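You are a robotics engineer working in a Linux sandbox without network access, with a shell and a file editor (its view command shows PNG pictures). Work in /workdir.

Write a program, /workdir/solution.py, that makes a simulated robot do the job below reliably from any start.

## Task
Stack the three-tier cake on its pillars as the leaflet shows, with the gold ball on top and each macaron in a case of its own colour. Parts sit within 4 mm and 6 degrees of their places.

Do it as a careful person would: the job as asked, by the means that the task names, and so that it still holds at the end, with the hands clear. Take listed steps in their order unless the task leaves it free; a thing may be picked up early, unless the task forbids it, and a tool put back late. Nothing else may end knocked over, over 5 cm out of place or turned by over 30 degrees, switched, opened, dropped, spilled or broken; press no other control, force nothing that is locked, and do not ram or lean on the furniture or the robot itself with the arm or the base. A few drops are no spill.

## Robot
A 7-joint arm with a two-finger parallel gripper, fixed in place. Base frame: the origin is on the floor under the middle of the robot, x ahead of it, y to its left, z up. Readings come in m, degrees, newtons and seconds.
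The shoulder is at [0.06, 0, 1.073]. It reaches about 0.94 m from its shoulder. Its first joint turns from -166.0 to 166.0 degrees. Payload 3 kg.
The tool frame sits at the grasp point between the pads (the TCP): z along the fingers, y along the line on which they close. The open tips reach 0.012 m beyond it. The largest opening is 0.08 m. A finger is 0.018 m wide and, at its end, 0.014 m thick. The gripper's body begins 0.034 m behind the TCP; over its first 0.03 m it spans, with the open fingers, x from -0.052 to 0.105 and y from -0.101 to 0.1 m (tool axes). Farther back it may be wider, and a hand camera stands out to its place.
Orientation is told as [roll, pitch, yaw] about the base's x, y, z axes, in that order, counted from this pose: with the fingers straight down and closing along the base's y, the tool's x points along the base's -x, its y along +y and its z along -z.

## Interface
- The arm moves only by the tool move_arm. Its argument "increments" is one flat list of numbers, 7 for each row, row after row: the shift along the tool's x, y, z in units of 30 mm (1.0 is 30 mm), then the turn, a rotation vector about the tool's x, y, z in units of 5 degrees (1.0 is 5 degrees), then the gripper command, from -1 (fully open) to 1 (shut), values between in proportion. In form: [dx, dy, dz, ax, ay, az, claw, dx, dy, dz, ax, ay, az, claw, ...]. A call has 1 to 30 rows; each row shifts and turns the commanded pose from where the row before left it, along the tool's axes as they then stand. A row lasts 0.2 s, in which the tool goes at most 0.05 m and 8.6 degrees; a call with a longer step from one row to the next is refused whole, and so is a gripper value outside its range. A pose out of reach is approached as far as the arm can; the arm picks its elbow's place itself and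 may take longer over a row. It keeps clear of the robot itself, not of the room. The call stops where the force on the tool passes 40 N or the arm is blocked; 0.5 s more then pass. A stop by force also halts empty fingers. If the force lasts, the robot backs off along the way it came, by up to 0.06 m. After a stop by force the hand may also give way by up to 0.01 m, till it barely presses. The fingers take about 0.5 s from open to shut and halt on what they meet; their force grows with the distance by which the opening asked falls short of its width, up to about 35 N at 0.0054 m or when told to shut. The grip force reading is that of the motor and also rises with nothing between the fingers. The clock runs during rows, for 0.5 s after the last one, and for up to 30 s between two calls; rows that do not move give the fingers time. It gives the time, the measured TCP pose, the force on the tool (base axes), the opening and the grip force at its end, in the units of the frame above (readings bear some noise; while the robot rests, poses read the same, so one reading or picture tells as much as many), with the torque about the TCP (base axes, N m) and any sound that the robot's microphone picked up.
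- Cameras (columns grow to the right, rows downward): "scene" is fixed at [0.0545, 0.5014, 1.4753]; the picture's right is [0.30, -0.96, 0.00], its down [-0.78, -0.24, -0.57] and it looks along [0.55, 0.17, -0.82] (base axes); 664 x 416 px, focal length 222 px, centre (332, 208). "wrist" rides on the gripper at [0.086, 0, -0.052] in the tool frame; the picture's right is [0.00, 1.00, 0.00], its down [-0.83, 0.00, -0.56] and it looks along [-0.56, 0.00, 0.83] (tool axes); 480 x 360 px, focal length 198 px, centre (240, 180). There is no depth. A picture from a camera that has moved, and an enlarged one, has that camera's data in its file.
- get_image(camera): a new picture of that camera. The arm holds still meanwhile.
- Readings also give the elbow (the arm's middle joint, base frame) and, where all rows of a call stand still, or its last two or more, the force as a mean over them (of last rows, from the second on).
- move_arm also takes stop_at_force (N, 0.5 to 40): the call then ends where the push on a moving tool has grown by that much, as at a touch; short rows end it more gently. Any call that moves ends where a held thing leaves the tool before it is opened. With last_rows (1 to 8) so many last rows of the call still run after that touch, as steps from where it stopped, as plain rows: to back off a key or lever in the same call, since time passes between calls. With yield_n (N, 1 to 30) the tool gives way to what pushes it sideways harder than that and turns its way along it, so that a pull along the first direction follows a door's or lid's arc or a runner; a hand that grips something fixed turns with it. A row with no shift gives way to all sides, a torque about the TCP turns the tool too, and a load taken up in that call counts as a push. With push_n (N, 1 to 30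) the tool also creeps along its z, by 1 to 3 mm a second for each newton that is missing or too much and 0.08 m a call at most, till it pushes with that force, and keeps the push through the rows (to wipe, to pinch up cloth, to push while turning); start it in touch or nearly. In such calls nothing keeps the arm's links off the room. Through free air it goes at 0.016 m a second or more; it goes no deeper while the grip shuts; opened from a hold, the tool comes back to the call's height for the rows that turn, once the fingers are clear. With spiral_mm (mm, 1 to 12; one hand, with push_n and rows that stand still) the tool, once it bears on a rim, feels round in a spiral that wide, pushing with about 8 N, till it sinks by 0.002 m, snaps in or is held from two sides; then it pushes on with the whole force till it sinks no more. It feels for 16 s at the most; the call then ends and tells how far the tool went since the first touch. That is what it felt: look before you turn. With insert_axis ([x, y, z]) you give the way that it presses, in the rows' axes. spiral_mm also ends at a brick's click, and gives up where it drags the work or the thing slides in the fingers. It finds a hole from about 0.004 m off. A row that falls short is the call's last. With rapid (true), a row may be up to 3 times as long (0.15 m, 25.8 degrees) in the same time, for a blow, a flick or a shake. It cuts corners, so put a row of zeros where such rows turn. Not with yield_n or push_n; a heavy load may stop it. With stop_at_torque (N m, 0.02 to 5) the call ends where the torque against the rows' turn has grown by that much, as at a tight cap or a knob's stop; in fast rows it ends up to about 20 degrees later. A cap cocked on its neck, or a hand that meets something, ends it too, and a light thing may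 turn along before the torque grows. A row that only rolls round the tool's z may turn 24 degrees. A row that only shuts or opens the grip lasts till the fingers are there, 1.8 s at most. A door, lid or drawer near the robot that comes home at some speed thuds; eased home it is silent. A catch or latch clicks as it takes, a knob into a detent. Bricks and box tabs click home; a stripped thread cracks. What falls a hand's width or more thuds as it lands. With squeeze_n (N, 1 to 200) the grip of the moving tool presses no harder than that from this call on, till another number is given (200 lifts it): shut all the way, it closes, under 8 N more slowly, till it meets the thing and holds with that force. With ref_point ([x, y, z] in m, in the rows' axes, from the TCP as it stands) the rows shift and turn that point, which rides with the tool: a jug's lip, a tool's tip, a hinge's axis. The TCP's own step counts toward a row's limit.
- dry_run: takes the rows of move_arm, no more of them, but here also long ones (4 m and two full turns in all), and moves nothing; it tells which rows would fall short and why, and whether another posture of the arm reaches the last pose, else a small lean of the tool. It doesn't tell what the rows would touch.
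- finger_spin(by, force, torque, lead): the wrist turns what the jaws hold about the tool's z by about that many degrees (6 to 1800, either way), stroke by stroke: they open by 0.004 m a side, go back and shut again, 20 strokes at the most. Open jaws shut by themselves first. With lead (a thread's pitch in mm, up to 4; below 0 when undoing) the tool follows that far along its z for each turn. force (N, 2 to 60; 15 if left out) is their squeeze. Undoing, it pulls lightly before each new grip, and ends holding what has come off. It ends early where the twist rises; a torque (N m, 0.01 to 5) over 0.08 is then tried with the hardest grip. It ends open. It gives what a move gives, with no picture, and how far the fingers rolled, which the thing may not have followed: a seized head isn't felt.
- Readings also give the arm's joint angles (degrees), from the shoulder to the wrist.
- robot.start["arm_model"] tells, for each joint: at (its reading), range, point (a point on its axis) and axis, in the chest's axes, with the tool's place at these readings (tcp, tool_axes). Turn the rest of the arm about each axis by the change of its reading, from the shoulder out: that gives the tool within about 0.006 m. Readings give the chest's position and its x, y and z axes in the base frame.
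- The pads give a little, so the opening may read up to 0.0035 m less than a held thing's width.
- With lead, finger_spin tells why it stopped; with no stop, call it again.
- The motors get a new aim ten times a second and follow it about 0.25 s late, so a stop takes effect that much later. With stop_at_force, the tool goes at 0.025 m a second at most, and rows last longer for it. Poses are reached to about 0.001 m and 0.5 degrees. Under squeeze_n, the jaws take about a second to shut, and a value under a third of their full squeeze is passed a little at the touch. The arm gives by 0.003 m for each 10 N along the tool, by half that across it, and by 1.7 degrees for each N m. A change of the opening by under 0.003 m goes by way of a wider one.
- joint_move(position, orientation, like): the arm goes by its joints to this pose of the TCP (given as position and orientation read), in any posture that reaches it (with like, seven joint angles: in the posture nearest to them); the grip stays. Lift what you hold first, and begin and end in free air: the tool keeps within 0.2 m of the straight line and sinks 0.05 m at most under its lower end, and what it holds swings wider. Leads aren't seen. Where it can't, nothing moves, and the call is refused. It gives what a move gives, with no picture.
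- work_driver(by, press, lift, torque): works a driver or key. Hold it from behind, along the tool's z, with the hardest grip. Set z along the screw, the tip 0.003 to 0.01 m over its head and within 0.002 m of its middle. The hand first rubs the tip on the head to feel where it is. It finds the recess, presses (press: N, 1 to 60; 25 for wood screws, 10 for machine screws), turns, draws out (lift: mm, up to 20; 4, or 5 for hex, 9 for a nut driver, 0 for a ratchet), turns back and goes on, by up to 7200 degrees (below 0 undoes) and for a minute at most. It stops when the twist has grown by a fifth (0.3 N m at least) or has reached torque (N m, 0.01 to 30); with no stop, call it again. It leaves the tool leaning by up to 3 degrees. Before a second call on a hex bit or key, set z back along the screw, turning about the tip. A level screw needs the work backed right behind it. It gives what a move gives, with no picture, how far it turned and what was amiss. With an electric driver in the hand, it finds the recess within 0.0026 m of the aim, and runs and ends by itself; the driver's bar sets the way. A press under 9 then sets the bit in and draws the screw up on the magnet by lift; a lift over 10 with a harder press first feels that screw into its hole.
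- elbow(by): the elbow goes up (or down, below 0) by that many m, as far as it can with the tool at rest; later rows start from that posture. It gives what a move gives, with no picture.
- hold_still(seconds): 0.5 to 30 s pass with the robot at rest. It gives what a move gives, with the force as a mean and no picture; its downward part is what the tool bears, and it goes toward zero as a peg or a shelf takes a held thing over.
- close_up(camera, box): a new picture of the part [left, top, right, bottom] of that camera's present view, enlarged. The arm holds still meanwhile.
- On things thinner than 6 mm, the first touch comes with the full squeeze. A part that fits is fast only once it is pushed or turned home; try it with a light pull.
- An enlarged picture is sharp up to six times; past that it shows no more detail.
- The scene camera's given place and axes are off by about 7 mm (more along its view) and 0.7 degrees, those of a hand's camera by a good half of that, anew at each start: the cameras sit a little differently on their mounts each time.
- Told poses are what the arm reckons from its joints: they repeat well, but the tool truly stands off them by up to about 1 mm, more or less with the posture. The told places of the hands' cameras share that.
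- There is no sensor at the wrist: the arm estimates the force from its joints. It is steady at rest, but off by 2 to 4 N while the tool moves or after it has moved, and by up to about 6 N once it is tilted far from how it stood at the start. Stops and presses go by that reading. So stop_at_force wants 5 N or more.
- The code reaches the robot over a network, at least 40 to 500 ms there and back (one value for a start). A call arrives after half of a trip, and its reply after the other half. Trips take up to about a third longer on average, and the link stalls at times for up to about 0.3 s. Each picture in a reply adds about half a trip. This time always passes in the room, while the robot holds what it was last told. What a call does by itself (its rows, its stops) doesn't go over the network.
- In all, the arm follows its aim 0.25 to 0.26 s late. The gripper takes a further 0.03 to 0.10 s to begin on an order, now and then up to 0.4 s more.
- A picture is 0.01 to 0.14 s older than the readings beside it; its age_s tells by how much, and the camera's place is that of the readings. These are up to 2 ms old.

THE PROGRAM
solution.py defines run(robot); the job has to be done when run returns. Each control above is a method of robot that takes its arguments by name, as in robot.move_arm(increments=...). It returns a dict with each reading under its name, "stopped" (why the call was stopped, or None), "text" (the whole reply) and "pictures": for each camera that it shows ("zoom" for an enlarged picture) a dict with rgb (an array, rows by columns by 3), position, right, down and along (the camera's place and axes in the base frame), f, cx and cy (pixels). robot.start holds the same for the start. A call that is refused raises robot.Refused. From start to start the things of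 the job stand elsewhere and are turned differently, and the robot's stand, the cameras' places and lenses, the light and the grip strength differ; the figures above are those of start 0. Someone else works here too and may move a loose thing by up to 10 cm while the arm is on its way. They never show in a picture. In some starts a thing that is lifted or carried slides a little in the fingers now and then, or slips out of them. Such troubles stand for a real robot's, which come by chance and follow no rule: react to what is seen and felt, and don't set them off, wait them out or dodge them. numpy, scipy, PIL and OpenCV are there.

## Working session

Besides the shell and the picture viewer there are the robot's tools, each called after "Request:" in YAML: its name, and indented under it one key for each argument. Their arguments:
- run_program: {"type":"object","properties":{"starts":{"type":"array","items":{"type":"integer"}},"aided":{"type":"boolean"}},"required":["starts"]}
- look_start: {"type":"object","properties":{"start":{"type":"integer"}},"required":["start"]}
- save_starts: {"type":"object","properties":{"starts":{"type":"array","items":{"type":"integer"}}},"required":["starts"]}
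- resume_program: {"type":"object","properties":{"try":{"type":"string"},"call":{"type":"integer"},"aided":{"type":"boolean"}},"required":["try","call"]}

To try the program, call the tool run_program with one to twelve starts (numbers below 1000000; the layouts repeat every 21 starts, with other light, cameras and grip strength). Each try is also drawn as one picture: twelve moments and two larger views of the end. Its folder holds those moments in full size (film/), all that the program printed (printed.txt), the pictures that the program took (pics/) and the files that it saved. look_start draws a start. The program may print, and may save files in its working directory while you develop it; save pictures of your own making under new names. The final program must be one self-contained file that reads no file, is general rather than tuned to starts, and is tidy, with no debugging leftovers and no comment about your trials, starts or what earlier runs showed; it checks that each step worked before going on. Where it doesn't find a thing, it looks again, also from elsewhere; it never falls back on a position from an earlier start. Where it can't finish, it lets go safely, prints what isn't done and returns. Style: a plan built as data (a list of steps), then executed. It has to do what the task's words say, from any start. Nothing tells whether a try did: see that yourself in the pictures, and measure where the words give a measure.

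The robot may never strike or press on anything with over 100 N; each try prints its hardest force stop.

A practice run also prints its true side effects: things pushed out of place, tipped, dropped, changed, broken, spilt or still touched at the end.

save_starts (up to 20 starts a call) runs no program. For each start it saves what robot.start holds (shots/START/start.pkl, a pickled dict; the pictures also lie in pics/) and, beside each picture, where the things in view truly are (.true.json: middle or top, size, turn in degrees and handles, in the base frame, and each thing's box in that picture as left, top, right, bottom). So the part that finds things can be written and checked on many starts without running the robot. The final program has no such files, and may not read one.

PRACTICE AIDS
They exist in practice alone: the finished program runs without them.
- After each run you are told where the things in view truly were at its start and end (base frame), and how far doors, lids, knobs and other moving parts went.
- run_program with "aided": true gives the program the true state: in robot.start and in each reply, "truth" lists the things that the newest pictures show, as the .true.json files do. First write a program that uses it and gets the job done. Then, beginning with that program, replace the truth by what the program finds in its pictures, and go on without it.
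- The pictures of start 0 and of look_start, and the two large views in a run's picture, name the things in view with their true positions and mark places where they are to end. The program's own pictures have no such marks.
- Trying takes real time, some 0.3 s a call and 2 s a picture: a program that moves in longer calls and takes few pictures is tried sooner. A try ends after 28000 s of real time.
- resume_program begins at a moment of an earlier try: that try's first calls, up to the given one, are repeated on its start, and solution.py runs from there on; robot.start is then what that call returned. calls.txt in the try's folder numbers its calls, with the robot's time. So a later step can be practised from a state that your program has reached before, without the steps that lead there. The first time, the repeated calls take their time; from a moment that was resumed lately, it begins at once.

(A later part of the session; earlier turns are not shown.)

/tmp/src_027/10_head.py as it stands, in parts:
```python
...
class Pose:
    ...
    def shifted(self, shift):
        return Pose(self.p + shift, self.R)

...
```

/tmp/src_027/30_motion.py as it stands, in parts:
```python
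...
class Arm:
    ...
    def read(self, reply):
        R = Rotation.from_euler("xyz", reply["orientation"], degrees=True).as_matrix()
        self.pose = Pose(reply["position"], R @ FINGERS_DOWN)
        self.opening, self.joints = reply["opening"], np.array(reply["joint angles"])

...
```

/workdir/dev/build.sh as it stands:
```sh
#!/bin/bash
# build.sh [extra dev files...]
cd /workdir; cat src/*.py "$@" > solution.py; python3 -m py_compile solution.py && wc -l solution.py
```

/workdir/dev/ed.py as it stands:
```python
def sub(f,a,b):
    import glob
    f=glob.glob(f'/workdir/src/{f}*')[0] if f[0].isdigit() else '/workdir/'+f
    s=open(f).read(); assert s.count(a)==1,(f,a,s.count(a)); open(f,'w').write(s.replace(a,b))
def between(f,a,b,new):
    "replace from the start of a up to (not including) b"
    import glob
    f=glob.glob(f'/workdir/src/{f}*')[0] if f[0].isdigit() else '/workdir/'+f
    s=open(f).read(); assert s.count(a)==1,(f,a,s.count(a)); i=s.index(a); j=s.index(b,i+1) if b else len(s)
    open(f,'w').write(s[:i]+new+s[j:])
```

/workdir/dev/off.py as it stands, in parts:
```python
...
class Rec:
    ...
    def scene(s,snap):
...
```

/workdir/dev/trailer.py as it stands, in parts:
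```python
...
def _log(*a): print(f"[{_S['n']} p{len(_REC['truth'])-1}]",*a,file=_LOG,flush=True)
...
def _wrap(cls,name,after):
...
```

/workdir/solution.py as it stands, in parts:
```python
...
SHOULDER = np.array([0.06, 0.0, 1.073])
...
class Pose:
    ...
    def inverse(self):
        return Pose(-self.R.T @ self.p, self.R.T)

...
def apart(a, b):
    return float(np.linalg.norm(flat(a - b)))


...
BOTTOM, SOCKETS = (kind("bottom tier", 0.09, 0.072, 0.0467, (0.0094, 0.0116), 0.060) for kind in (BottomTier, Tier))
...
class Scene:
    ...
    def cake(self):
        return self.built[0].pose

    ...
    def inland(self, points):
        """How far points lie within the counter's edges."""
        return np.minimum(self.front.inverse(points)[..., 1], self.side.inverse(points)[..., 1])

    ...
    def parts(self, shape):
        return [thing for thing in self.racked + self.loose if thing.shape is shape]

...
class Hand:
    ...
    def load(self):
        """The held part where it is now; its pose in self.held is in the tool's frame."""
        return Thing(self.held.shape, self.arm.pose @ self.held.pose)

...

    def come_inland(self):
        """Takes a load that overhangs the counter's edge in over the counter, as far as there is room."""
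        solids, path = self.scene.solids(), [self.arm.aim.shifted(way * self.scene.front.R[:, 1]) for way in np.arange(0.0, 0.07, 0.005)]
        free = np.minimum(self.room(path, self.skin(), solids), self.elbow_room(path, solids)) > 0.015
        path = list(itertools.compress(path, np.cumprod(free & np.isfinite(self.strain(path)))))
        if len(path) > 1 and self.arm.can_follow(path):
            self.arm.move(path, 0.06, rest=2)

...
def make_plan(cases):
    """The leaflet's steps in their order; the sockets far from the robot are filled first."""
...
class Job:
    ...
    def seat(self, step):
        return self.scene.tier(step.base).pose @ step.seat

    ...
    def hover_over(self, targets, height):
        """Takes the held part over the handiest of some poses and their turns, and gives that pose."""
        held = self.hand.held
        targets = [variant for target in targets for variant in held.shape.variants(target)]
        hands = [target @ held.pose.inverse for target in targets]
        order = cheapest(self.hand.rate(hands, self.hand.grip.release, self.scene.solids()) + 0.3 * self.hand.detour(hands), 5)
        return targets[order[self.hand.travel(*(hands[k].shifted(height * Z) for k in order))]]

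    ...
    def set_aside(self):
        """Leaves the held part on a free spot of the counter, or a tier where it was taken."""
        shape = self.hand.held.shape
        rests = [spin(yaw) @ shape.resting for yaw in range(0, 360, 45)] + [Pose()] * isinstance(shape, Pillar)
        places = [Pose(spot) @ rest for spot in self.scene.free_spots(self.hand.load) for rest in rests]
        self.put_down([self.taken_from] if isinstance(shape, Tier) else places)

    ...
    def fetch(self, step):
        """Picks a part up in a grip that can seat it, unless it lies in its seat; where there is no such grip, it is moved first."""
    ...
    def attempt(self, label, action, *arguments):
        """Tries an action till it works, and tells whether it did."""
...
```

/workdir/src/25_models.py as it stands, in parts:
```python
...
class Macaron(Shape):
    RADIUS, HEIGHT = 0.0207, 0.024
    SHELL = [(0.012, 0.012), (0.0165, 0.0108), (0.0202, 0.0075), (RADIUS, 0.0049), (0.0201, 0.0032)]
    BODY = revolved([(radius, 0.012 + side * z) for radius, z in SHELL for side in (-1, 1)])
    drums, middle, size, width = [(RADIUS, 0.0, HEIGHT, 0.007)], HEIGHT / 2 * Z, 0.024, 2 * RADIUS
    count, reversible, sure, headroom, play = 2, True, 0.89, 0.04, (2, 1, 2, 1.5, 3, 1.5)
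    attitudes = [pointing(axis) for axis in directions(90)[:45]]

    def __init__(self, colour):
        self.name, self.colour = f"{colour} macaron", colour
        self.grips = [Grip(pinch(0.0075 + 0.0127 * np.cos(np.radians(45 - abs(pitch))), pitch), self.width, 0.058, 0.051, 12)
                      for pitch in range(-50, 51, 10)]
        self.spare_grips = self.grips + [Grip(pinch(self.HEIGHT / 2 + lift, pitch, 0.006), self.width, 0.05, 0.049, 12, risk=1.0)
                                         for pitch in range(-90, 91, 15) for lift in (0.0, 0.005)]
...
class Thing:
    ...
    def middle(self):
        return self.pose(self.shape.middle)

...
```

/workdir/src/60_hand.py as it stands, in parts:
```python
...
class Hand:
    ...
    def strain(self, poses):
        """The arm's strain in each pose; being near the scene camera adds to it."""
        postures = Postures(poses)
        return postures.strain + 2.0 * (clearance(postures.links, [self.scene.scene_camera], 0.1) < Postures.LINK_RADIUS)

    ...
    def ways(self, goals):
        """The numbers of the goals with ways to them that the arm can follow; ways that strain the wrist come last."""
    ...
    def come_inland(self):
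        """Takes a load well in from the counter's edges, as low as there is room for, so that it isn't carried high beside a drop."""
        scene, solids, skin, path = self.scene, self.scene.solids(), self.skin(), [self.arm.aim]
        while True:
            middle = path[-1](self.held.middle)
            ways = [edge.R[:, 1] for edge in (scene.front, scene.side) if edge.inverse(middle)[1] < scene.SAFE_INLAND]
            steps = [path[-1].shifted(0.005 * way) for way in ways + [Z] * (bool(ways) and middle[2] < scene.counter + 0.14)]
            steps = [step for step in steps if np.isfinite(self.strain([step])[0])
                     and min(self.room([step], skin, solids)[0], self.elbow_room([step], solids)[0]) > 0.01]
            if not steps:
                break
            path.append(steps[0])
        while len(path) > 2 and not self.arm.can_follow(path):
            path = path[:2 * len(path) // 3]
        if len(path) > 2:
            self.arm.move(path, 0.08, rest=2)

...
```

```bash
cd /workdir; export OMP_NUM_THREADS=1; python3 - <<'EOF'
exec(open('/workdir/dev/ed.py').read())
sub('60','''            steps = [path[-1].shifted(0.005 * way) for way in ways + [Z] * (bool(ways) and middle[2] < scene.counter + 0.14)]
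            steps = [step for step in steps if np.isfinite(self.strain([step])[0])
''','''            if ways and middle[2] < scene.counter + 0.14:
                ways.append(Z)
            steps = [step for step in (path[-1].shifted(0.005 * way) for way in ways) if np.isfinite(self.strain([step])[0])
''')
sub('25','2, True, 0.89, 0.04','2, True, 0.92, 0.04')
EOF
python3 dev/t_plan2.py 10 11 12 13 14 15 16 17 18 19 0 4 1 2 3 5
```

```text
ok  10 L10 mid [-333.  275.] top [-302.   77.] top>[-207.   53.] mid>[-393.   46.] in [[-353, 76, 79], [-353, 161, 129]] | top>[-371.   27.] in [[-355, 66, 75], [-355, 161, 125]] | [7s]
ok  11 L11 mid [-262.  287.] top [-340.  111.] top>[-181.   44.] mid>[-367.   46.] in [[-337, 92, 79], [-337, 162, 129]] | top>[-271.   27.] in [[-270, 52, 75], [-270, 162, 125]] | [7s]
ok  12 L12 mid [-360.  302.] top [-280.  145.] top>[-206.   56.] mid>[-390.   46.] in [[-355, 77, 79], [-355, 162, 129]] | top>[-432.   27.] in [[-353, 67, 75], [-353, 162, 125]] | [5s]
ok  13 L13 mid [-324.  252.] top [-306.   64.] top>[-178.   50.] mid>[-354.   46.] in [[-329, 92, 79], [-329, 162, 129]] | top>[-299.   27.] in [[-298, 65, 75], [-298, 160, 125]] | [8s]
ok  14 L14 mid [-364.  292.] top [-294.   99.] top>[-188.   85.] mid>[-379.   46.] in [[-320, 89, 79], [-320, 164, 129]] | top>[-307.   27.] in [[-308, 62, 75], [-308, 162, 125]] | [6s]
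ok  15 L15 mid [-311.  218.] top [-377.   73.] top>[-217.   48.] mid>[-386.   46.] in [[-360, 92, 79], [-360, 162, 129]] | top>[-309.   27.] in [[-310, 63, 75], [-310, 163, 125]] | [7s]
ok  16 L16 mid [-337.  271.] top [-250.  123.] top>[-186.   45.] mid>[-352.   46.] in [[-316, 91, 79], [-316, 161, 129]] | top>[-261.   27.] in [[-261, 58, 75], [-261, 163, 125]] | [6s]
ok  17 L17 mid [-300.  263.] top [-421.  114.] mid>[-240.   46.] in [[-241, 71, 79], [-241, 161, 129]] | top>[-406.   27.] in [[-359, 51, 75], [-359, 161, 125]] | [2s]
ok  18 L18 mid [-371.  234.] top [-316.   68.] top>[-188.   76.] mid>[-371.   46.] in [[-320, 92, 79], [-320, 162, 129]] | top>[-279.   27.] in [[-278, 62, 75], [-278, 127, 140]] | [7s]
ok  19 L19 mid [-356.  256.] top [-254.   94.] top>[-180.   49.] mid>[-371.   47.] in [[-340, 91, 79], [-340, 161, 129]] | top>[-345.   27.] in [[-340, 70, 75], [-340, 160, 125]] | [8s]
ok  4 L0 mid [-345.  269.] top [-293.   76.] top>[-187.   62.] mid>[-360.   47.] in [[-325, 92, 79], [-325, 162, 129]] | top>[-353.   27.] in [[-325, 61, 75], [-325, 161, 125]] | [7s]
ok  1 L3 mid [-267.  268.] top [-374.   59.] top>[-469.  268.] mid>[-342.   47.] in [[-341, 82, 79], [-341, 162, 129]] | top>[-363.   27.] in [[-353, 62, 75], [-353, 162, 125]] | [7s]
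ok  2 L5 mid [-326.  265.] top [-326.   78.] top>[-188.   74.] mid>[-371.   47.] in [[-326, 82, 79], [-326, 162, 129]] | top>[-353.   27.] in [[-325, 67, 75], [-325, 162, 125]] | [7s]
ok  3 L9 mid [-306.  279.] top [-250.  108.] top>[-197.   41.] mid>[-366.   47.] in [[-341, 91, 79], [-341, 161, 129]] | top>[-290.   27.] in [[-289, 62, 75], [-289, 162, 125]] | [6s]
ok  0 L1 mid [-253.  251.] top [-369.  110.] top>[-433.  160.] mid>[-253.   47.] in [[-254, 90, 79], [-254, 165, 129]] | top>[-343.   27.] in [[-323, 66, 75], [-323, 161, 125]] | [30s]
ok  5 L2 mid [-270.  258.] top [-237.   70.] top>[-162.   46.] mid>[-330.   46.] in [[-311, 80, 79], [-311, 160, 129]] | top>[-268.   27.] in [[-267, 61, 75], [-267, 161, 125]] | [7s]
```

```bash
cd /workdir; cp solution.py /tmp/solution_027.py; cat > dev/x_carry.py <<'EOF'
def _run(robot):
    job=Job(robot); job.attempt('survey',job.survey); sc=job.scene; plan=make_plan(sc.cases); job.ATTEMPTS=4
    far=[t for t in sc.loose if isinstance(t.shape,Macaron) and apart(t.middle,SHOULDER)>.8 and sc.inland(t.middle)>.4]
    def carry(step):
        _log('==',step.label,job.failures)
        if not job.hand.held: job.fetch(step)
        _log('inland',sc.front.inverse(job.hand.load.middle)*1e3)
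        job.hover_over([job.seat(step)],step.depth+step.shape.headroom); job.set_aside()
    if far:
        t=far[0]; sc.built+=[x for x in sc.parts(t.shape) if x is not t]; sc.loose=[x for x in sc.loose if x not in sc.built]
        step=[p for p in plan if p.shape is t.shape][0]; job.attempt(step.label,job.do,step)
    else:
        job.attempt(plan[0].label,job.do,plan[0])
    mid,top,ball=plan[10],plan[15],plan[16]
    top=replace(top,base=BOTTOM,seat=mid.seat@top.seat); ball=replace(ball,base=BOTTOM,seat=top.seat@ball.seat)
    if sc.cake.p[1]>.45:
        for _ in range(2): job.attempt('ball',carry,ball)
    else:
        for s in (mid,top): job.attempt(s.label,carry,s)
_wrap(Hand,'come_inland',lambda s,r:f"{s.scene.front.inverse(s.load.middle)*1e3} q {s.arm.joints}")
EOF
dev/build.sh dev/trailer.py dev/x_carry.py
```

```text
2420 solution.py
```

Request:
run_program:
  starts: [40,39,33,36,34]
  aided: true

```text
start 40: the program ran to its end; ended at 532 s after 264 calls; force stops 0; side effects: none; picture: runs/028_start40/film.png
truly, at the start (base frame, m): middle tier middle [0.308, 0.644, 0.774], turned -129.0 degrees; top tier middle [0.185, 0.503, 0.77], turned 34.0 degrees; long pillar middle [0.693, 0.335, 0.801], turned 135.0 degrees; long pillar middle [0.725, 0.302, 0.801], turned 135.0 degrees; long pillar middle [0.757, 0.269, 0.801], turned 135.0 degrees; long pillar middle [0.79, 0.236, 0.801], turned 135.0 degrees; short pillar middle [0.654, 0.297, 0.792], turned 135.0 degrees; short pillar middle [0.687, 0.264, 0.792], turned 135.0 degrees; short pillar middle [0.719, 0.231, 0.792], turned 135.0 degrees; short pillar middle [0.751, 0.198, 0.792], turned 135.0 degrees; chocolate ball middle [0.586, 0.283, 0.751],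 turned 169.0 degrees; teal macaron middle [0.64, 0.198, 0.755], turned -97.0 degrees; yellow macaron middle [0.455, 0.155, 0.754], turned -97.0 degrees; pink macaron middle [0.682, -0.036, 0.752], turned -130.0 degrees; teal macaron middle [0.544, 0.102, 0.757], turned -174.0 degrees; yellow macaron middle [0.739, 0.052, 0.752], turned 67.0 degrees
truly, at the end (base frame, m): middle tier middle [0.132, 0.489, 0.774], turned -128.0 degrees; top tier middle [0.009, 0.586, 0.77], turned 37.0 degrees; long pillar middle [0.693, 0.335, 0.801], turned 135.0 degrees; long pillar middle [0.725, 0.302, 0.801], turned 135.0 degrees; long pillar middle [0.757, 0.269, 0.801], turned 135.0 degrees; long pillar middle [0.79, 0.236, 0.801], turned 135.0 degrees; short pillar middle [0.654, 0.297, 0.792], turned 135.0 degrees; short pillar middle [0.687, 0.264, 0.792], turned 135.0 degrees; short pillar middle [0.719, 0.231, 0.792], turned 135.0 degrees; short pillar middle [0.751, 0.198, 0.792], turned 135.0 degrees; chocolate ball middle [0.586, 0.283, 0.751], turned 169.0 degrees; teal macaron middle [0.64, 0.198, 0.755], turned -97.0 degrees; yellow macaron middle [0.455, 0.155, 0.754], turned -97.0 degrees; pink macaron middle [0.682, -0.036, 0.752], turned -130.0 degrees; teal macaron middle [0.544, 0.102, 0.757], turned -174.0 degrees; yellow macaron middle [0.739, 0.052, 0.752], turned 67.0 degrees
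pink macaron into case 3: it slipped from the fingers

start 39: the program ran to its end; ended at 219 s after 159 calls; force stops 0; side effects: tc ball is still touched; picture: runs/028_start39/film.png
truly, at the start (base frame, m): middle tier middle [0.175, 0.724, 0.774], turned 143.0 degrees; top tier middle [0.04, 0.61, 0.77], turned -127.0 degrees; long pillar middle [0.6, 0.379, 0.801], turned 137.0 degrees; long pillar middle [0.634, 0.348, 0.801], turned 137.0 degrees; long pillar middle [0.668, 0.317, 0.801], turned 137.0 degrees; long pillar middle [0.702, 0.286, 0.801], turned 137.0 degrees; short pillar middle [0.564, 0.339, 0.792], turned 137.0 degrees; short pillar middle [0.598, 0.308, 0.792], turned 137.0 degrees; short pillar middle [0.631, 0.277, 0.792], turned 137.0 degrees; short pillar middle [0.665, 0.246, 0.792], turned 137.0 degrees; chocolate ball middle [0.699, 0.518, 0.751], turned 174.0 degrees; teal macaron middle [0.778, 0.174, 0.752], turned 35.0 degrees; yellow macaron middle [0.322, 0.238, 0.752], turned -157.0 degrees; pink macaron middle [0.502, 0.107, 0.754], turned -166.0 degrees; teal macaron middle [0.537, 0.234, 0.757], turned 112.0 degrees; yellow macaron middle [0.419, 0.266, 0.756], turned 117.0 degrees
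truly, at the end (base frame, m): middle tier middle [0.175, 0.724, 0.774], turned 143.0 degrees; top tier middle [0.04, 0.61, 0.77], turned -127.0 degrees; long pillar middle [0.6, 0.379, 0.801], turned 137.0 degrees; long pillar middle [0.634, 0.348, 0.801], turned 137.0 degrees; long pillar middle [0.668, 0.317, 0.801], turned 137.0 degrees; long pillar middle [0.702, 0.286, 0.801], turned 137.0 degrees; short pillar middle [0.564, 0.339, 0.792], turned 137.0 degrees; short pillar middle [0.598, 0.308, 0.792], turned 137.0 degrees; short pillar middle [0.631, 0.277, 0.792], turned 137.0 degrees; short pillar middle [0.665, 0.246, 0.792], turned 137.0 degrees; chocolate ball middle [0.359, 0.456, 1.093], turned 178.0 degrees; teal macaron middle [0.778, 0.174, 0.752], turned 35.0 degrees; yellow macaron middle [0.322, 0.238, 0.752], turned -157.0 degrees; pink macaron middle [0.502, 0.107, 0.754], turned -166.0 degrees; teal macaron middle [0.279, 0.557, 0.764], turned -144.0 degrees; yellow macaron middle [0.419, 0.266, 0.756], turned 117.0 degrees
ball: the arm was stopped: stopped in row 18: the arm was blocked; the commanded pose is now the measured one
ball: there is no clear way to the next pose
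ball: there is no clear way to the next pose
ball: there is no clear way to the next pose
ball: there is no clear way to the next pose
ball: there is no clear way to the next pose
ball: there is no clear way to the next pose
ball: there is no clear way to the next pose

start 33: the program ran to its end; ended at 667 s after 495 calls; force stops 0; side effects: none; picture: runs/028_start33/film.png
truly, at the start (base frame, m): middle tier middle [0.301, 0.608, 0.774], turned -62.0 degrees; top tier middle [0.192, 0.44, 0.77], turned -15.0 degrees; long pillar middle [0.767, 0.301, 0.801], turned 145.0 degrees; long pillar middle [0.805, 0.275, 0.801], turned 145.0 degrees; long pillar middle [0.842, 0.248, 0.801], turned 145.0 degrees; long pillar middle [0.88, 0.222, 0.801], turned 145.0 degrees; short pillar middle [0.736, 0.257, 0.792], turned 145.0 degrees; short pillar middle [0.773, 0.231, 0.792], turned 145.0 degrees; short pillar middle [0.811, 0.204, 0.792], turned 145.0 degrees; short pillar middle [0.849, 0.178, 0.792], turned 145.0 degrees; chocolate ball middle [0.694, -0.098, 0.751], turned -9.0 degrees; teal macaron middle [0.504, 0.047, 0.756], turned -133.0 degrees; yellow macaron middle [0.562, 0.007, 0.757], turned 168.0 degrees; pink macaron middle [0.624, -0.033, 0.757], turned 12.0 degrees; teal macaron middle [0.831, 0.036, 0.752], turned 81.0 degrees; yellow macaron middle [0.563, 0.088, 0.757], turned -175.0 degrees
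truly, at the end (base frame, m): middle tier middle [0.179, 0.635, 0.774], turned -99.0 degrees; top tier middle [0.129, 0.392, 0.77], turned -18.0 degrees; long pillar middle [0.767, 0.301, 0.801], turned 145.0 degrees; long pillar middle [0.805, 0.275, 0.801], turned 145.0 degrees; long pillar middle [0.842, 0.248, 0.801], turned 145.0 degrees; long pillar middle [0.88, 0.222, 0.801], turned 145.0 degrees; short pillar middle [0.736, 0.257, 0.792], turned 145.0 degrees; short pillar middle [0.773, 0.231, 0.792], turned 145.0 degrees; short pillar middle [0.811, 0.204, 0.792], turned 145.0 degrees; short pillar middle [0.849, 0.178, 0.792], turned 145.0 degrees; chocolate ball middle [0.694, -0.098, 0.751], turned -9.0 degrees; teal macaron middle [0.504, 0.047, 0.756], turned -133.0 degrees; yellow macaron middle [0.58, 0.327, 0.764], turned -177.0 degrees; pink macaron middle [0.624, -0.033, 0.757], turned 12.0 degrees; teal macaron middle [0.831, 0.036, 0.752], turned 81.0 degrees; yellow macaron middle [0.563, 0.088, 0.757], turned -175.0 degrees
middle tier onto the long pillars: there is no clear way to the next pose
middle tier onto the long pillars: there is no clear way to the next pose
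middle tier onto the long pillars: there is no clear way to the next pose
middle tier onto the long pillars: there is no clear way to the next pose
top tier onto the short pillars: there is no clear way to the next pose

start 36: the program ran to its end; ended at 470 s after 296 calls; force stops 0; side effects: none; picture: runs/028_start36/film.png
truly, at the start (base frame, m): middle tier middle [0.202, 0.69, 0.774], turned 64.0 degrees; top tier middle [0.025, 0.558, 0.77], turned 94.0 degrees; long pillar middle [0.573, 0.342, 0.801], turned 134.0 degrees; long pillar middle [0.605, 0.309, 0.801], turned 134.0 degrees; long pillar middle [0.637, 0.276, 0.801], turned 134.0 degrees; long pillar middle [0.669, 0.243, 0.801], turned 134.0 degrees; short pillar middle [0.534, 0.305, 0.792], turned 134.0 degrees; short pillar middle [0.566, 0.272, 0.792], turned 134.0 degrees; short pillar middle [0.598, 0.238, 0.792], turned 134.0 degrees; short pillar middle [0.63, 0.205, 0.792], turned 134.0 degrees; chocolate ball middle [0.618, 0.096, 0.753], turned 179.0 degrees; teal macaron middle [0.766, 0.091, 0.752], turned -93.0 degrees; yellow macaron middle [0.436, 0.076, 0.752], turned 132.0 degrees; pink macaron middle [0.734, 0.287, 0.752], turned -112.0 degrees; teal macaron middle [0.494, 0.112, 0.757], turned 144.0 degrees; yellow macaron middle [0.637, 0.388, 0.752], turned 17.0 degrees
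truly, at the end (base frame, m): middle tier middle [0.137, 0.63, 0.774], turned 65.0 degrees; top tier middle [0.096, 0.423, 0.77], turned 102.0 degrees; long pillar middle [0.573, 0.342, 0.801], turned 134.0 degrees; long pillar middle [0.605, 0.309, 0.801], turned 134.0 degrees; long pillar middle [0.637, 0.276, 0.801], turned 134.0 degrees; long pillar middle [0.669, 0.243, 0.801], turned 134.0 degrees; short pillar middle [0.534, 0.305, 0.792], turned 134.0 degrees; short pillar middle [0.566, 0.272, 0.792], turned 134.0 degrees; short pillar middle [0.598, 0.238, 0.792], turned 134.0 degrees; short pillar middle [0.63, 0.205, 0.792], turned 134.0 degrees; chocolate ball middle [0.618, 0.096, 0.753], turned 179.0 degrees; teal macaron middle [0.766, 0.091, 0.752], turned -93.0 degrees; yellow macaron middle [0.436, 0.076, 0.752], turned 132.0 degrees; pink macaron middle [0.734, 0.287, 0.752], turned -112.0 degrees; teal macaron middle [0.279, 0.486, 0.764], turned -96.0 degrees; yellow macaron middle [0.637, 0.388, 0.752], turned 17.0 degrees
top tier onto the short pillars: there is no clear way to the next pose

start 34: the program ran to its end; ended at 479 s after 304 calls; force stops 0; side effects: none; picture: runs/028_start34/film.png
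truly, at the start (base frame, m): middle tier middle [0.131, 0.709, 0.774], turned 144.0 degrees; top tier middle [0.012, 0.563, 0.77], turned -148.0 degrees; long pillar middle [0.536, 0.363, 0.801], turned 134.0 degrees; long pillar middle [0.568, 0.33, 0.801], turned 134.0 degrees; long pillar middle [0.6, 0.297, 0.801], turned 134.0 degrees; long pillar middle [0.632, 0.264, 0.801], turned 134.0 degrees; short pillar middle [0.497, 0.326, 0.792], turned 134.0 degrees; short pillar middle [0.529, 0.293, 0.792], turned 134.0 degrees; short pillar middle [0.561, 0.26, 0.792], turned 134.0 degrees; short pillar middle [0.593, 0.226, 0.792], turned 134.0 degrees; chocolate ball middle [0.609, 0.375, 0.751], turned -123.0 degrees; teal macaron middle [0.708, 0.106, 0.752], turned 31.0 degrees; yellow macaron middle [0.507, -0.003, 0.752], turned 169.0 degrees; pink macaron middle [0.623, 0.095, 0.752], turned -158.0 degrees; teal macaron middle [0.568, 0.045, 0.752], turned -154.0 degrees; yellow macaron middle [0.758, 0.388, 0.752], turned -113.0 degrees
truly, at the end (base frame, m): middle tier middle [0.047, 0.678, 0.774], turned 137.0 degrees; top tier middle [0.062, 0.46, 0.77], turned -158.0 degrees; long pillar middle [0.536, 0.363, 0.801], turned 134.0 degrees; long pillar middle [0.568, 0.33, 0.801], turned 134.0 degrees; long pillar middle [0.6, 0.297, 0.801], turned 134.0 degrees; long pillar middle [0.632, 0.264, 0.801], turned 134.0 degrees; short pillar middle [0.497, 0.326, 0.792], turned 134.0 degrees; short pillar middle [0.529, 0.293, 0.792], turned 134.0 degrees; short pillar middle [0.561, 0.26, 0.792], turned 134.0 degrees; short pillar middle [0.593, 0.226, 0.792], turned 134.0 degrees; chocolate ball middle [0.609, 0.375, 0.751], turned -123.0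 degrees; teal macaron middle [0.708, 0.106, 0.752], turned 31.0 degrees; yellow macaron middle [0.507, -0.003, 0.752], turned 169.0 degrees; pink macaron middle [0.623, 0.095, 0.752], turned -158.0 degrees; teal macaron middle [0.568, 0.045, 0.752], turned -154.0 degrees; yellow macaron middle [0.212, 0.409, 0.764], turned -87.0 degrees
middle tier onto the long pillars: it is no longer where it was
top tier onto the short pillars: there is no clear way to the next pose
```

```bash
cd /workdir; echo 40; grep -v dry: runs/028_start40/log.txt | head -34 | cut -c1-210; echo 39;  grep -A30 '== gold' runs/028_start39/log.txt | head -34| cut -c1-260; for s in 33 36 34; do echo $s; grep -E 'come_inland|slide |choose_grips [1-9].*lean 90|grasp \[.*lean (89|9)|TROUBLE NoWay there is no clear way to the next pose $|dry:' runs/028_start$s/log.txt | awk '/dry:/{if(!d)print substr($0,1,130); d=1; next} {d=0; print}' | cut -c1-200; done
```

```text
40
[50 p16] survey cake [432.  404.  741.2] yaw 89.9 lean 0.0 at [ -8.1 199.    0. ] mount [ 2.1 -2.9 -3. ] loose ['gold', 'midd', 'pink', 'pink', 'teal', 'teal', 'top ', 'yell', 'yell'] racked 9 fixtures 1 (25.4)
[50 p16] == pink macaron into case 3 0
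[55 p18] remeasure pink macaron True [1.0, 1.0] err [105.4 495.6   3. ] tilt 0.4/0 (0.1)
[55 p18] choose_grips 0  (0.1)
[55 p18] choose_grips 3 [785.6 455.9 765.8] r 0.86 q [ 31.  24.  38. -73.] lean 27 (4.8)
[59 p19] remeasure pink macaron True [1.0, 1.0] err [105.1 495.7   1.3] tilt 0.6/0 (0.1)
[65 p19] come_inland [203.8 489.8  56.9] q [ 32.1  71.5  -2.9  49.9  29.   37.6 -76. ] (0.0)
[66 p20] measure_held [1.0, 1.0] open 41.4 g10.7 in hand [ 1.8 -1.1 11.5] axis [-26.1 -10.9] err [106.8 495.   45.9] tilt 0.6/0 (0.1)
[68 p20]    stopped: stopped in row 10: the held thing left the tool; the commanded pose is now the measured one [-1.6, 1.4, 4.1]
[68 p20]     ['heard: thud']
[68 p20] travel TROUBLE Slipped it slipped from the fingers
[68 p20] put_down TROUBLE Slipped it slipped from the fingers
[68 p20] TROUBLE Slipped it slipped from the fingers 
[71 p20] == pink macaron into case 3 1
[85 p25] remeasure pink macaron True [0.99, 0.99] err [-82.6 422.5   2.3] tilt 1.5/0 (0.1)
[85 p25] choose_grips 6 [600.1 386.3 764.1] r 0.66 q [32. 16. 58. 36.] lean 19 (0.1)
[89 p26] remeasure pink macaron True [0.99, 0.97] err [-82.5 422.8   1.7] tilt 1.2/0 (0.1)
[95 p26] come_inland [122.3 305.   58.2] q [34.9 48.7 -3.9 82.8 19.7 65.7 34.1] (0.0)
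[96 p27] measure_held [1.0, 1.0] open 40.0 g10.2 in hand [-3.2 -0.2  9.4] axis [21.3  0.2] err [-82.6 422.7  46.9] tilt 0.4/0 (0.1)
[99 p28] measure_held [1.0, 1.0] open 40.0 g10.1 in hand [-1.9  0.7  9.7] axis [21.7 -0.3] err [-279.   328.    59.7] tilt 0.5/0 (0.1)
[100 p29] track 0.93 moved [ 0.4  0.2 -0.3] 0.1 (0.1)
[103 p29]    stopped: stopped in row 8: the force on the tool changed by as much as was asked; the commanded pose now lies on the ro [0.4, -1.7, 0.8]
[103 p29] lower True off [-0.3 -0.4  0.5] hand [401.  288.6 774.9] r 0.45 q [44. 85. 16. 51.] lean 22 (0.0)
[113 p31] inspect 0.97 off seat [-0.6 -0.6 -0.5] err [-279.9  326.1   12.7] tilt 0.8/0 (0.3)
[113 p31] == middle tier onto the long pillars 0
[117 p33] remeasure middle tier True [0.89, 0.88] err [-0.   0.3  1.2] tilt 0.2/0 dyaw 0.2 (0.2)
[117 p33] choose_grips 0  (0.0)
[117 p33] slides_to_edge 0 from [-265.7  281.4    0. ] yaw 6 to None (0.0)
[117 p33] slides_to_edge 39 from [-265.7  281.4    0. ] yaw 6 to [-355.7   46.5    0. ] yaw 6 grip -118 (2.4)
[122 p35] remeasure top tier True [0.96, 0.96] err [-0.1 -0.   1.2] tilt 0.4/0 dyaw 11.0 (0.1)
[122 p35] slides_to_edge 17 from [-463.8  229.9    0. ] yaw 0 to [-358.8   27.     0. ] yaw 0 grip 117 (1.8)
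[126 p36] remeasure top tier True [0.91, 0.87] err [0.  0.  1.2] tilt 0.3/0 dyaw 11.0 (0.3)
[131 p37] reach_for 0.88 (0.4)
[136 p37] slide top tier to [-454.3  218.3    0. ] [142.  674.6 775.7] r 0.68 q [ 85. -15.  48.  -7.] lean 12 real q [ 86.7  41.3  -2.   93.5 -12.3  50.8  -9.1] (0.4)
39
[84 p24] == gold ball into the top tier 0
[88 p26] remeasure gold ball True [1.0, 1.0] err [1.3 1.4 0.6] tilt 75.1/76 (0.1)
[88 p26] choose_grips 0  (0.0)
[88 p26] choose_grips 6 [702.3 537.7 761.6] r 0.84 q [  40.    1.   47. -182.] lean 14 (0.9)
[92 p27] remeasure gold ball True [1.0, 0.99] err [1.3 1.3 0.4] tilt 75.3/76 (0.1)
[96 p27] grasp [702.6 537.9 760.3] r 0.84 q [  40.    0.   47. -181.] lean 14 real q [37.6, 79.4, 5.7, 39.1, -6.7, 47.7, -179.5] open 30.4 (0.1)
[98 p27] come_inland [205.7 485.5  60.6] q [  36.9   71.6    6.2   47.    -7.2   47.8 -179. ] (0.0)
[99 p28] measure_held [0.99, 1.0] open 30.4 g18.2 in hand [0.1 0.4 3.9] axis [ 51.5 -38.3] err [1.6 1.2 0.9] tilt 75.6/76 (0.1)
[103 p29] measure_held [1.0, 1.0] open 30.4 g17.9 in hand [-1.5 -0.6  3.5] axis [ 52.  -37.7] err [0.9 1.  0.6] tilt 76.0/76 (0.1)
[106 p29] lower True off [ 0.8  0.3 -0.1] hand [741.4 -15.4 760.2] r 0.68 q [  1. -19.  44. -66.] lean 13 (0.0)
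[111 p29] let_go [0.732, 0.002, 0.751] t76 (0.0)
[111 p29] put_down gold ball [624.1 120.8  15.9] (0.3)
[115 p31] remeasure gold ball True [1.0, 1.0] err [0.6 0.8 1.5] tilt 75.5/76 (0.1)
[115 p31] choose_grips 3 [744.3 -16.6 761.3] r 0.68 q [-10.  29.  87.  40.] lean 40 (0.0)
[119 p32] remeasure gold ball True [1.0, 1.0] err [0.8 1.  0.6] tilt 75.8/76 (0.1)
[123 p32] grasp [745.1 -16.3 759.9] r 0.69 q [-10.  29.  88.  40.] lean 41 real q [-2.3, 71.6, -14.6, 51.5, 42.3, 91.0, 36.4] open 30.6 (0.1)
[127 p32] come_inland [624.  161.9 101.5] q [ -3.   71.2 -12.6  39.6  41.3  99.5  45.1] (0.1)
[128 p33] measure_held [0.87, 0.87] open 30.6 g17.6 in hand [0.2 0.9 4.9] axis [-34.5   0.4] err [1.1 0.3 0.6] tilt 75.3/76 (0.1)
[128 p33] inland [624.4 163.2 101.2]
[135 p34] measure_held [0.64, 1.0] open 29.9 g20.9 in hand [-0.1 -0.6  6. ] axis [35.4  1.3] err [ -2.3  17.7 -15.4] tilt 6.3/77 (0.1)
[136 p34]    stopped: stopped in row 18: the arm was blocked; the commanded pose is now the measured one [-0.7, 0.5, -3.2]
[136 p34] lower TROUBLE Trouble the arm was stopped: stopped in row 18: the arm was blocked; the commanded pose is now the measured one
[136 p34] put_down TROUBLE Trouble the arm was stopped: stopped in row 18: the arm was blocked; the commanded pose is now the measured one
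[138 p34] == gold ball into the top tier 1
[138 p34] inland [632.3 114.2  70.4]
[140 p34] travel TROUBLE NoWay there is no clear way to the next pose
[140 p34] put_down TROUBLE NoWay there is no clear way to the next pose
[141 p34] == gold ball into the top tier 2
[141 p34] inland [  9.  198.6 361.2]
[143 p34] travel TROUBLE NoWay there is no clear way to the next pose
[143 p34] put_down TROUBLE NoWay there is no clear way to the next pose
[144 p34] == gold ball into the top tier 3
[144 p34] inland [  7.9 198.2 360.4]
[146 p34] travel TROUBLE NoWay there is no clear way to the next pose
33
[68 p19] come_inland [251.8 164.9  63.9] q [  2.9  37.9   4.6 100.7   0.5  62.1   5.4] (0.2)
[108 p30] slide top tier to [-220.2   81.1    0. ] [211.9 408.7 773. ] r 0.44 q [ 70. -19.  24. -32.] lean 10 real q [ 69.1  12.5   2.1 143.9 -15.4  30.8 -35.6] (0.4)
[136 p38] slide middle tier to [-402.1   46.5    0. ] [ 11.  432.6 772.1] r 0.44 q [  96.  -60.   23. -133.] lean 20 real q [  70.6    7.1   28.   147.8  -47.4   31.8 -146.5] (0.8)
[141 p40] choose_grips 2 [ 24.8 420.9 763.9] r 0.42 q [125. -84.  90. -92.] lean 90 (0.0)
[142 p40]    dry: would fall short: row 11, 12, 13, 14 (row 11: the arm would meet the robot's body; short by 0.016 m and 12.0 deg
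[181 p46] slide middle tier to [-371.6   46.5    0. ] [ 48.2 382.7 772.1] r 0.38 q [ 87. -92.  15.  48.] lean 20 real q [ 79.4  -1.    9.2 160.1 -64.6  16.7  21.2] (1.0)
[185 p48] choose_grips 2 [ 47.9 401.1 764.2] r 0.40 q [123. -86.  90. -89.] lean 90 (0.0)
[186 p48]    dry: would fall short: row 25, 26, 27, 28, 29 (row 25: the arm would meet the robot's body; short by 0.004 m and 7.0 
[227 p54] slide top tier to [-271.4  227.     0. ] [287.6 438.6 775.7] r 0.49 q [ 61.  16.  33. -18.] lean 12 real q [ 66.1  18.4  -5.  133.   15.9  38.6 -17.4] (0.4)
[255 p62] slide middle tier to [-326.7   46.5    0. ] [189.7 334.5 772.1] r 0.36 q [ 73.  95.  15. -53.] lean 20 real q [ 71.6  -3.9   0.6 163.7  65.5  16.5 -22.8] (0.9)
[259 p64] choose_grips 1 [ 74.7 379.4 763.8] r 0.38 q [121. -81.  90. -89.] lean 90 (0.0)
[260 p64]    dry: would fall short: row 20, 21, 22, 23 (row 20: the arm would meet the robot's body; short by 0.009 m and 13.0 deg
[294 p70] slide middle tier to [-417.5   46.5    0. ] [ 11.2 516.8 772.1] r 0.52 q [  99.  -21.   44. -119.] lean 20 real q [  83.4   22.5   16.4  121.6  -25.4   54.2 -117.7] (0.7)
[318 p76] slide middle tier to [-325.2   46.5    0. ] [181.2 328.1 772.1] r 0.35 q [ 75. 103.  13. -53.] lean 20 real q [ 54.9  -4.9  21.5 164.9  76.3  14.2 -22.6] (0.8)
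[323 p78] choose_grips 1 [ 74.8 378.6 763.8] r 0.38 q [121. -80.  90.  91.] lean 90 (0.0)
[324 p78]    dry: would fall short: row 11, 12, 13, 14 (row 11: the arm would meet the robot's body; short by 0.013 m and 9.0 degr
[369 p88] slide middle tier to [-464.8  235.5    0. ] [144.4 712.  772.1] r 0.72 q [ 86. -10.  77.  64.] lean 20 real q [ 83.7  59.2   4.3  55.7 -13.4  83.3  65.1] (0.7)
[399 p96] slide top tier to [-300.4   27.     0. ] [200.5 410.6 772. ] r 0.43 q [  70.   15.   32. -161.] lean 15 real q [  48.1   15.7   19.5  139.6    3.8   38.5 -152.2] (0.4)
[410 p100] choose_grips 2 [ 92.9 360.7 764. ] r 0.36 q [119. -73.  90.  91.] lean 90 (0.0)
[411 p100]    dry: would fall short: row 13, 14, 15, 16, 17 (row 13: the arm would meet the robot's body; short by 0.008 m and 7.0
[450 p106] slide top tier to [-328.9   27.     0. ] [178.4 349.6 769.8] r 0.37 q [71. 86. 23. 29.] lean 25 real q [ 63.    4.6   5.9 158.1  70.6  24.6  42.4] (0.4)
[460 p110] choose_grips 2 [ 72.3 379.3 764.2] r 0.38 q [120. -72.  91.  87.] lean 90 (0.0)
[461 p110]    dry: would fall short: row 12, 13, 14, 15, 16 (row 12: the arm would meet the robot's body; short by 0.005 m and 4.0
[474 p112] grasp [ 71.9 378.7 763.8] r 0.38 q [120. -72.  91. -93.] lean 91 real q [85.6, 54.2, 30.5, 130.3, -87.1, 114.9, -89.3] open 13.3 (1.3)
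[478 p112] come_inland [-327.7  162.7  125.8] q [  73.6   37.5   28.7  132.4  -99.3  105.9 -106.4] (0.3)
36
[65 p19] come_inland [271.9 161.4  73.5] q [ 24.1  28.5  -6.  116.1   4.8  58.4  -0.3] (0.1)
[106 p30] slide top tier to [-216.    67.9    0. ] [ 91.1 487.6 772.2] r 0.49 q [ 87. -15.  29. -33.] lean 10 real q [ 98.9  19.5 -10.1 133.   -6.   35.2 -39.6] (0.4)
[134 p38] slide middle tier to [-388.6   46.5    0. ] [-74.4 505.5 771.3] r 0.52 q [ 106.  -51.   25. -148.] lean 20 real q [  94.9   17.2   12.5  132.5  -44.1   34.4 -156. ] (0.9)
[138 p40] choose_grips 6 [-64.5 506.9 763.6] r 0.52 q [ 128.  -87.   91. -103.] lean 90 (0.0)
[149 p42] grasp [-64.9 506.4 763.1] r 0.52 q [ 128.  -87.   91. -104.] lean 90 real q [124.0, 51.9, 3.3, 114.8, -89.0, 92.9, -103.5] open 13.8 (0.5)
[153 p42] come_inland [-359.5  163.1  129.8] q [ 115.    36.9   -2.5  123.6 -100.4   84.9 -109.1] (0.6)
[190 p50] slide top tier to [-232.   27.    0.] [150.4 449.9 773.9] r 0.46 q [  79.   -0.   15. -126.] lean 0 real q [  90.1   13.9  -11.1  144.4    6.8   21.9 -131.9] (0.4)
[200 p54] choose_grips 2 [ 45.7 398.  763. ] r 0.40 q [124. -83.  90.  90.] lean 90 (0.0)
[201 p54]    dry: would fall short: row 12, 13, 14, 15, 16, 17, 18, 19, 20, 21 (row 12: joint 2, 5 at its end (1 is at the shoulde
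[246 p64] slide middle tier to [-345.6  201.8    0. ] [209.5 671.1 771.3] r 0.69 q [ 74.  15.  65. -55.] lean 20 real q [ 81.8  49.2 -11.4  75.2  23.1  73.  -57.5] (1.0)
[260 p70] choose_grips 2 [ 45.6 398.  763.1] r 0.40 q [124. -83.  90. -90.] lean 90 (0.0)
[261 p70]    dry: would fall short: row 14, 15, 16, 17, 18 (row 14: the arm would meet the robot's body; short by 0.019 m and 10.0
[277 p72] grasp [ 40.2 411.2 762.9] r 0.41 q [122. -70.  93. -97.] lean 90 real q [127.2, 48.6, -5.3, 124.6, -67.8, 89.0, -98.1] open 13.8 (0.9)
[281 p72] come_inland [-230.2  162.8  124.9] q [ 119.9   37.5  -14.7  125.3  -81.3   83.8 -109.8] (0.4)
34
[64 p19] come_inland [346.9 469.6  57. ] q [  30.7   61.8    1.1   63.4  -22.3   46.7 -108.3] (0.0)
[95 p29] slide TROUBLE Trouble it is no longer where it was
[120 p35] slide top tier to [-165.8   45.6    0. ] [ 64.7 502.6 773.9] r 0.50 q [  88.  -31.   15. -183.] lean 9 real q [  76.9   19.1   11.9  136.4  -31.4   22.9 -183.5] (0.4)
[149 p43] slide middle tier to [-353.4   46.5    0. ] [-103.1  534.8  771.4] r 0.56 q [108. -48.  26.  26.] lean 20 real q [143.8  24.3 -33.2 128.9 -14.8  27.    1.8] (1.0)
[154 p45] choose_grips 4 [-97.7 544.7 763.9] r 0.57 q [128. -83.  92.  69.] lean 90 (0.0)
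[165 p47] grasp [-98.2 545.3 763.1] r 0.57 q [128. -83.  92.  70.] lean 90 real q [126.0, 56.9, 2.0, 102.6, -84.9, 93.6, 69.9] open 14.0 (0.5)
[169 p47] come_inland [-326.7  162.2  129.2] q [117.6  43.   -3.1 111.3 -94.3  85.6  64.9] (0.7)
[209 p55] slide top tier to [-197.6   27.     0. ] [120.2 450.2 775.2] r 0.45 q [ 81. -28.  18. -63.] lean 8 real q [ 76.   12.8   5.1 144.9 -22.   24.2 -69.4] (0.4)
[219 p59] choose_grips 1 [ 10.7 437.8 763. ] r 0.44 q [125. -79.  92.  83.] lean 90 (0.0)
[220 p59]    dry: would fall short: row 13, 14, 15, 16, 17 (row 13: the arm would meet the robot's body; short by 0.016 m and 14.0
[261 p69] slide middle tier to [-362.7  172.1    0. ] [115.4 727.5 771.4] r 0.73 q [ 82.  15.  73. -50.] lean 20 real q [ 88.3  59.  -11.5  57.7  24.5  79.5 -52.6] (0.8)
[275 p75] choose_grips 3 [ 10.4 438.7 763.1] r 0.44 q [125. -78.  92. -97.] lean 90 (0.0)
[286 p77] grasp [ 10.4 438.5 763.2] r 0.44 q [125. -78.  92. -97.] lean 91 real q [124.1, 48.9, 0.1, 123.8, -78.2, 92.1, -97.0] open 13.6 (0.3)
[290 p77] come_inland [-196.9  162.5  125. ] q [ 115.4   36.5   -7.9  125.6  -91.7   85.  -107.8] (0.3)
```

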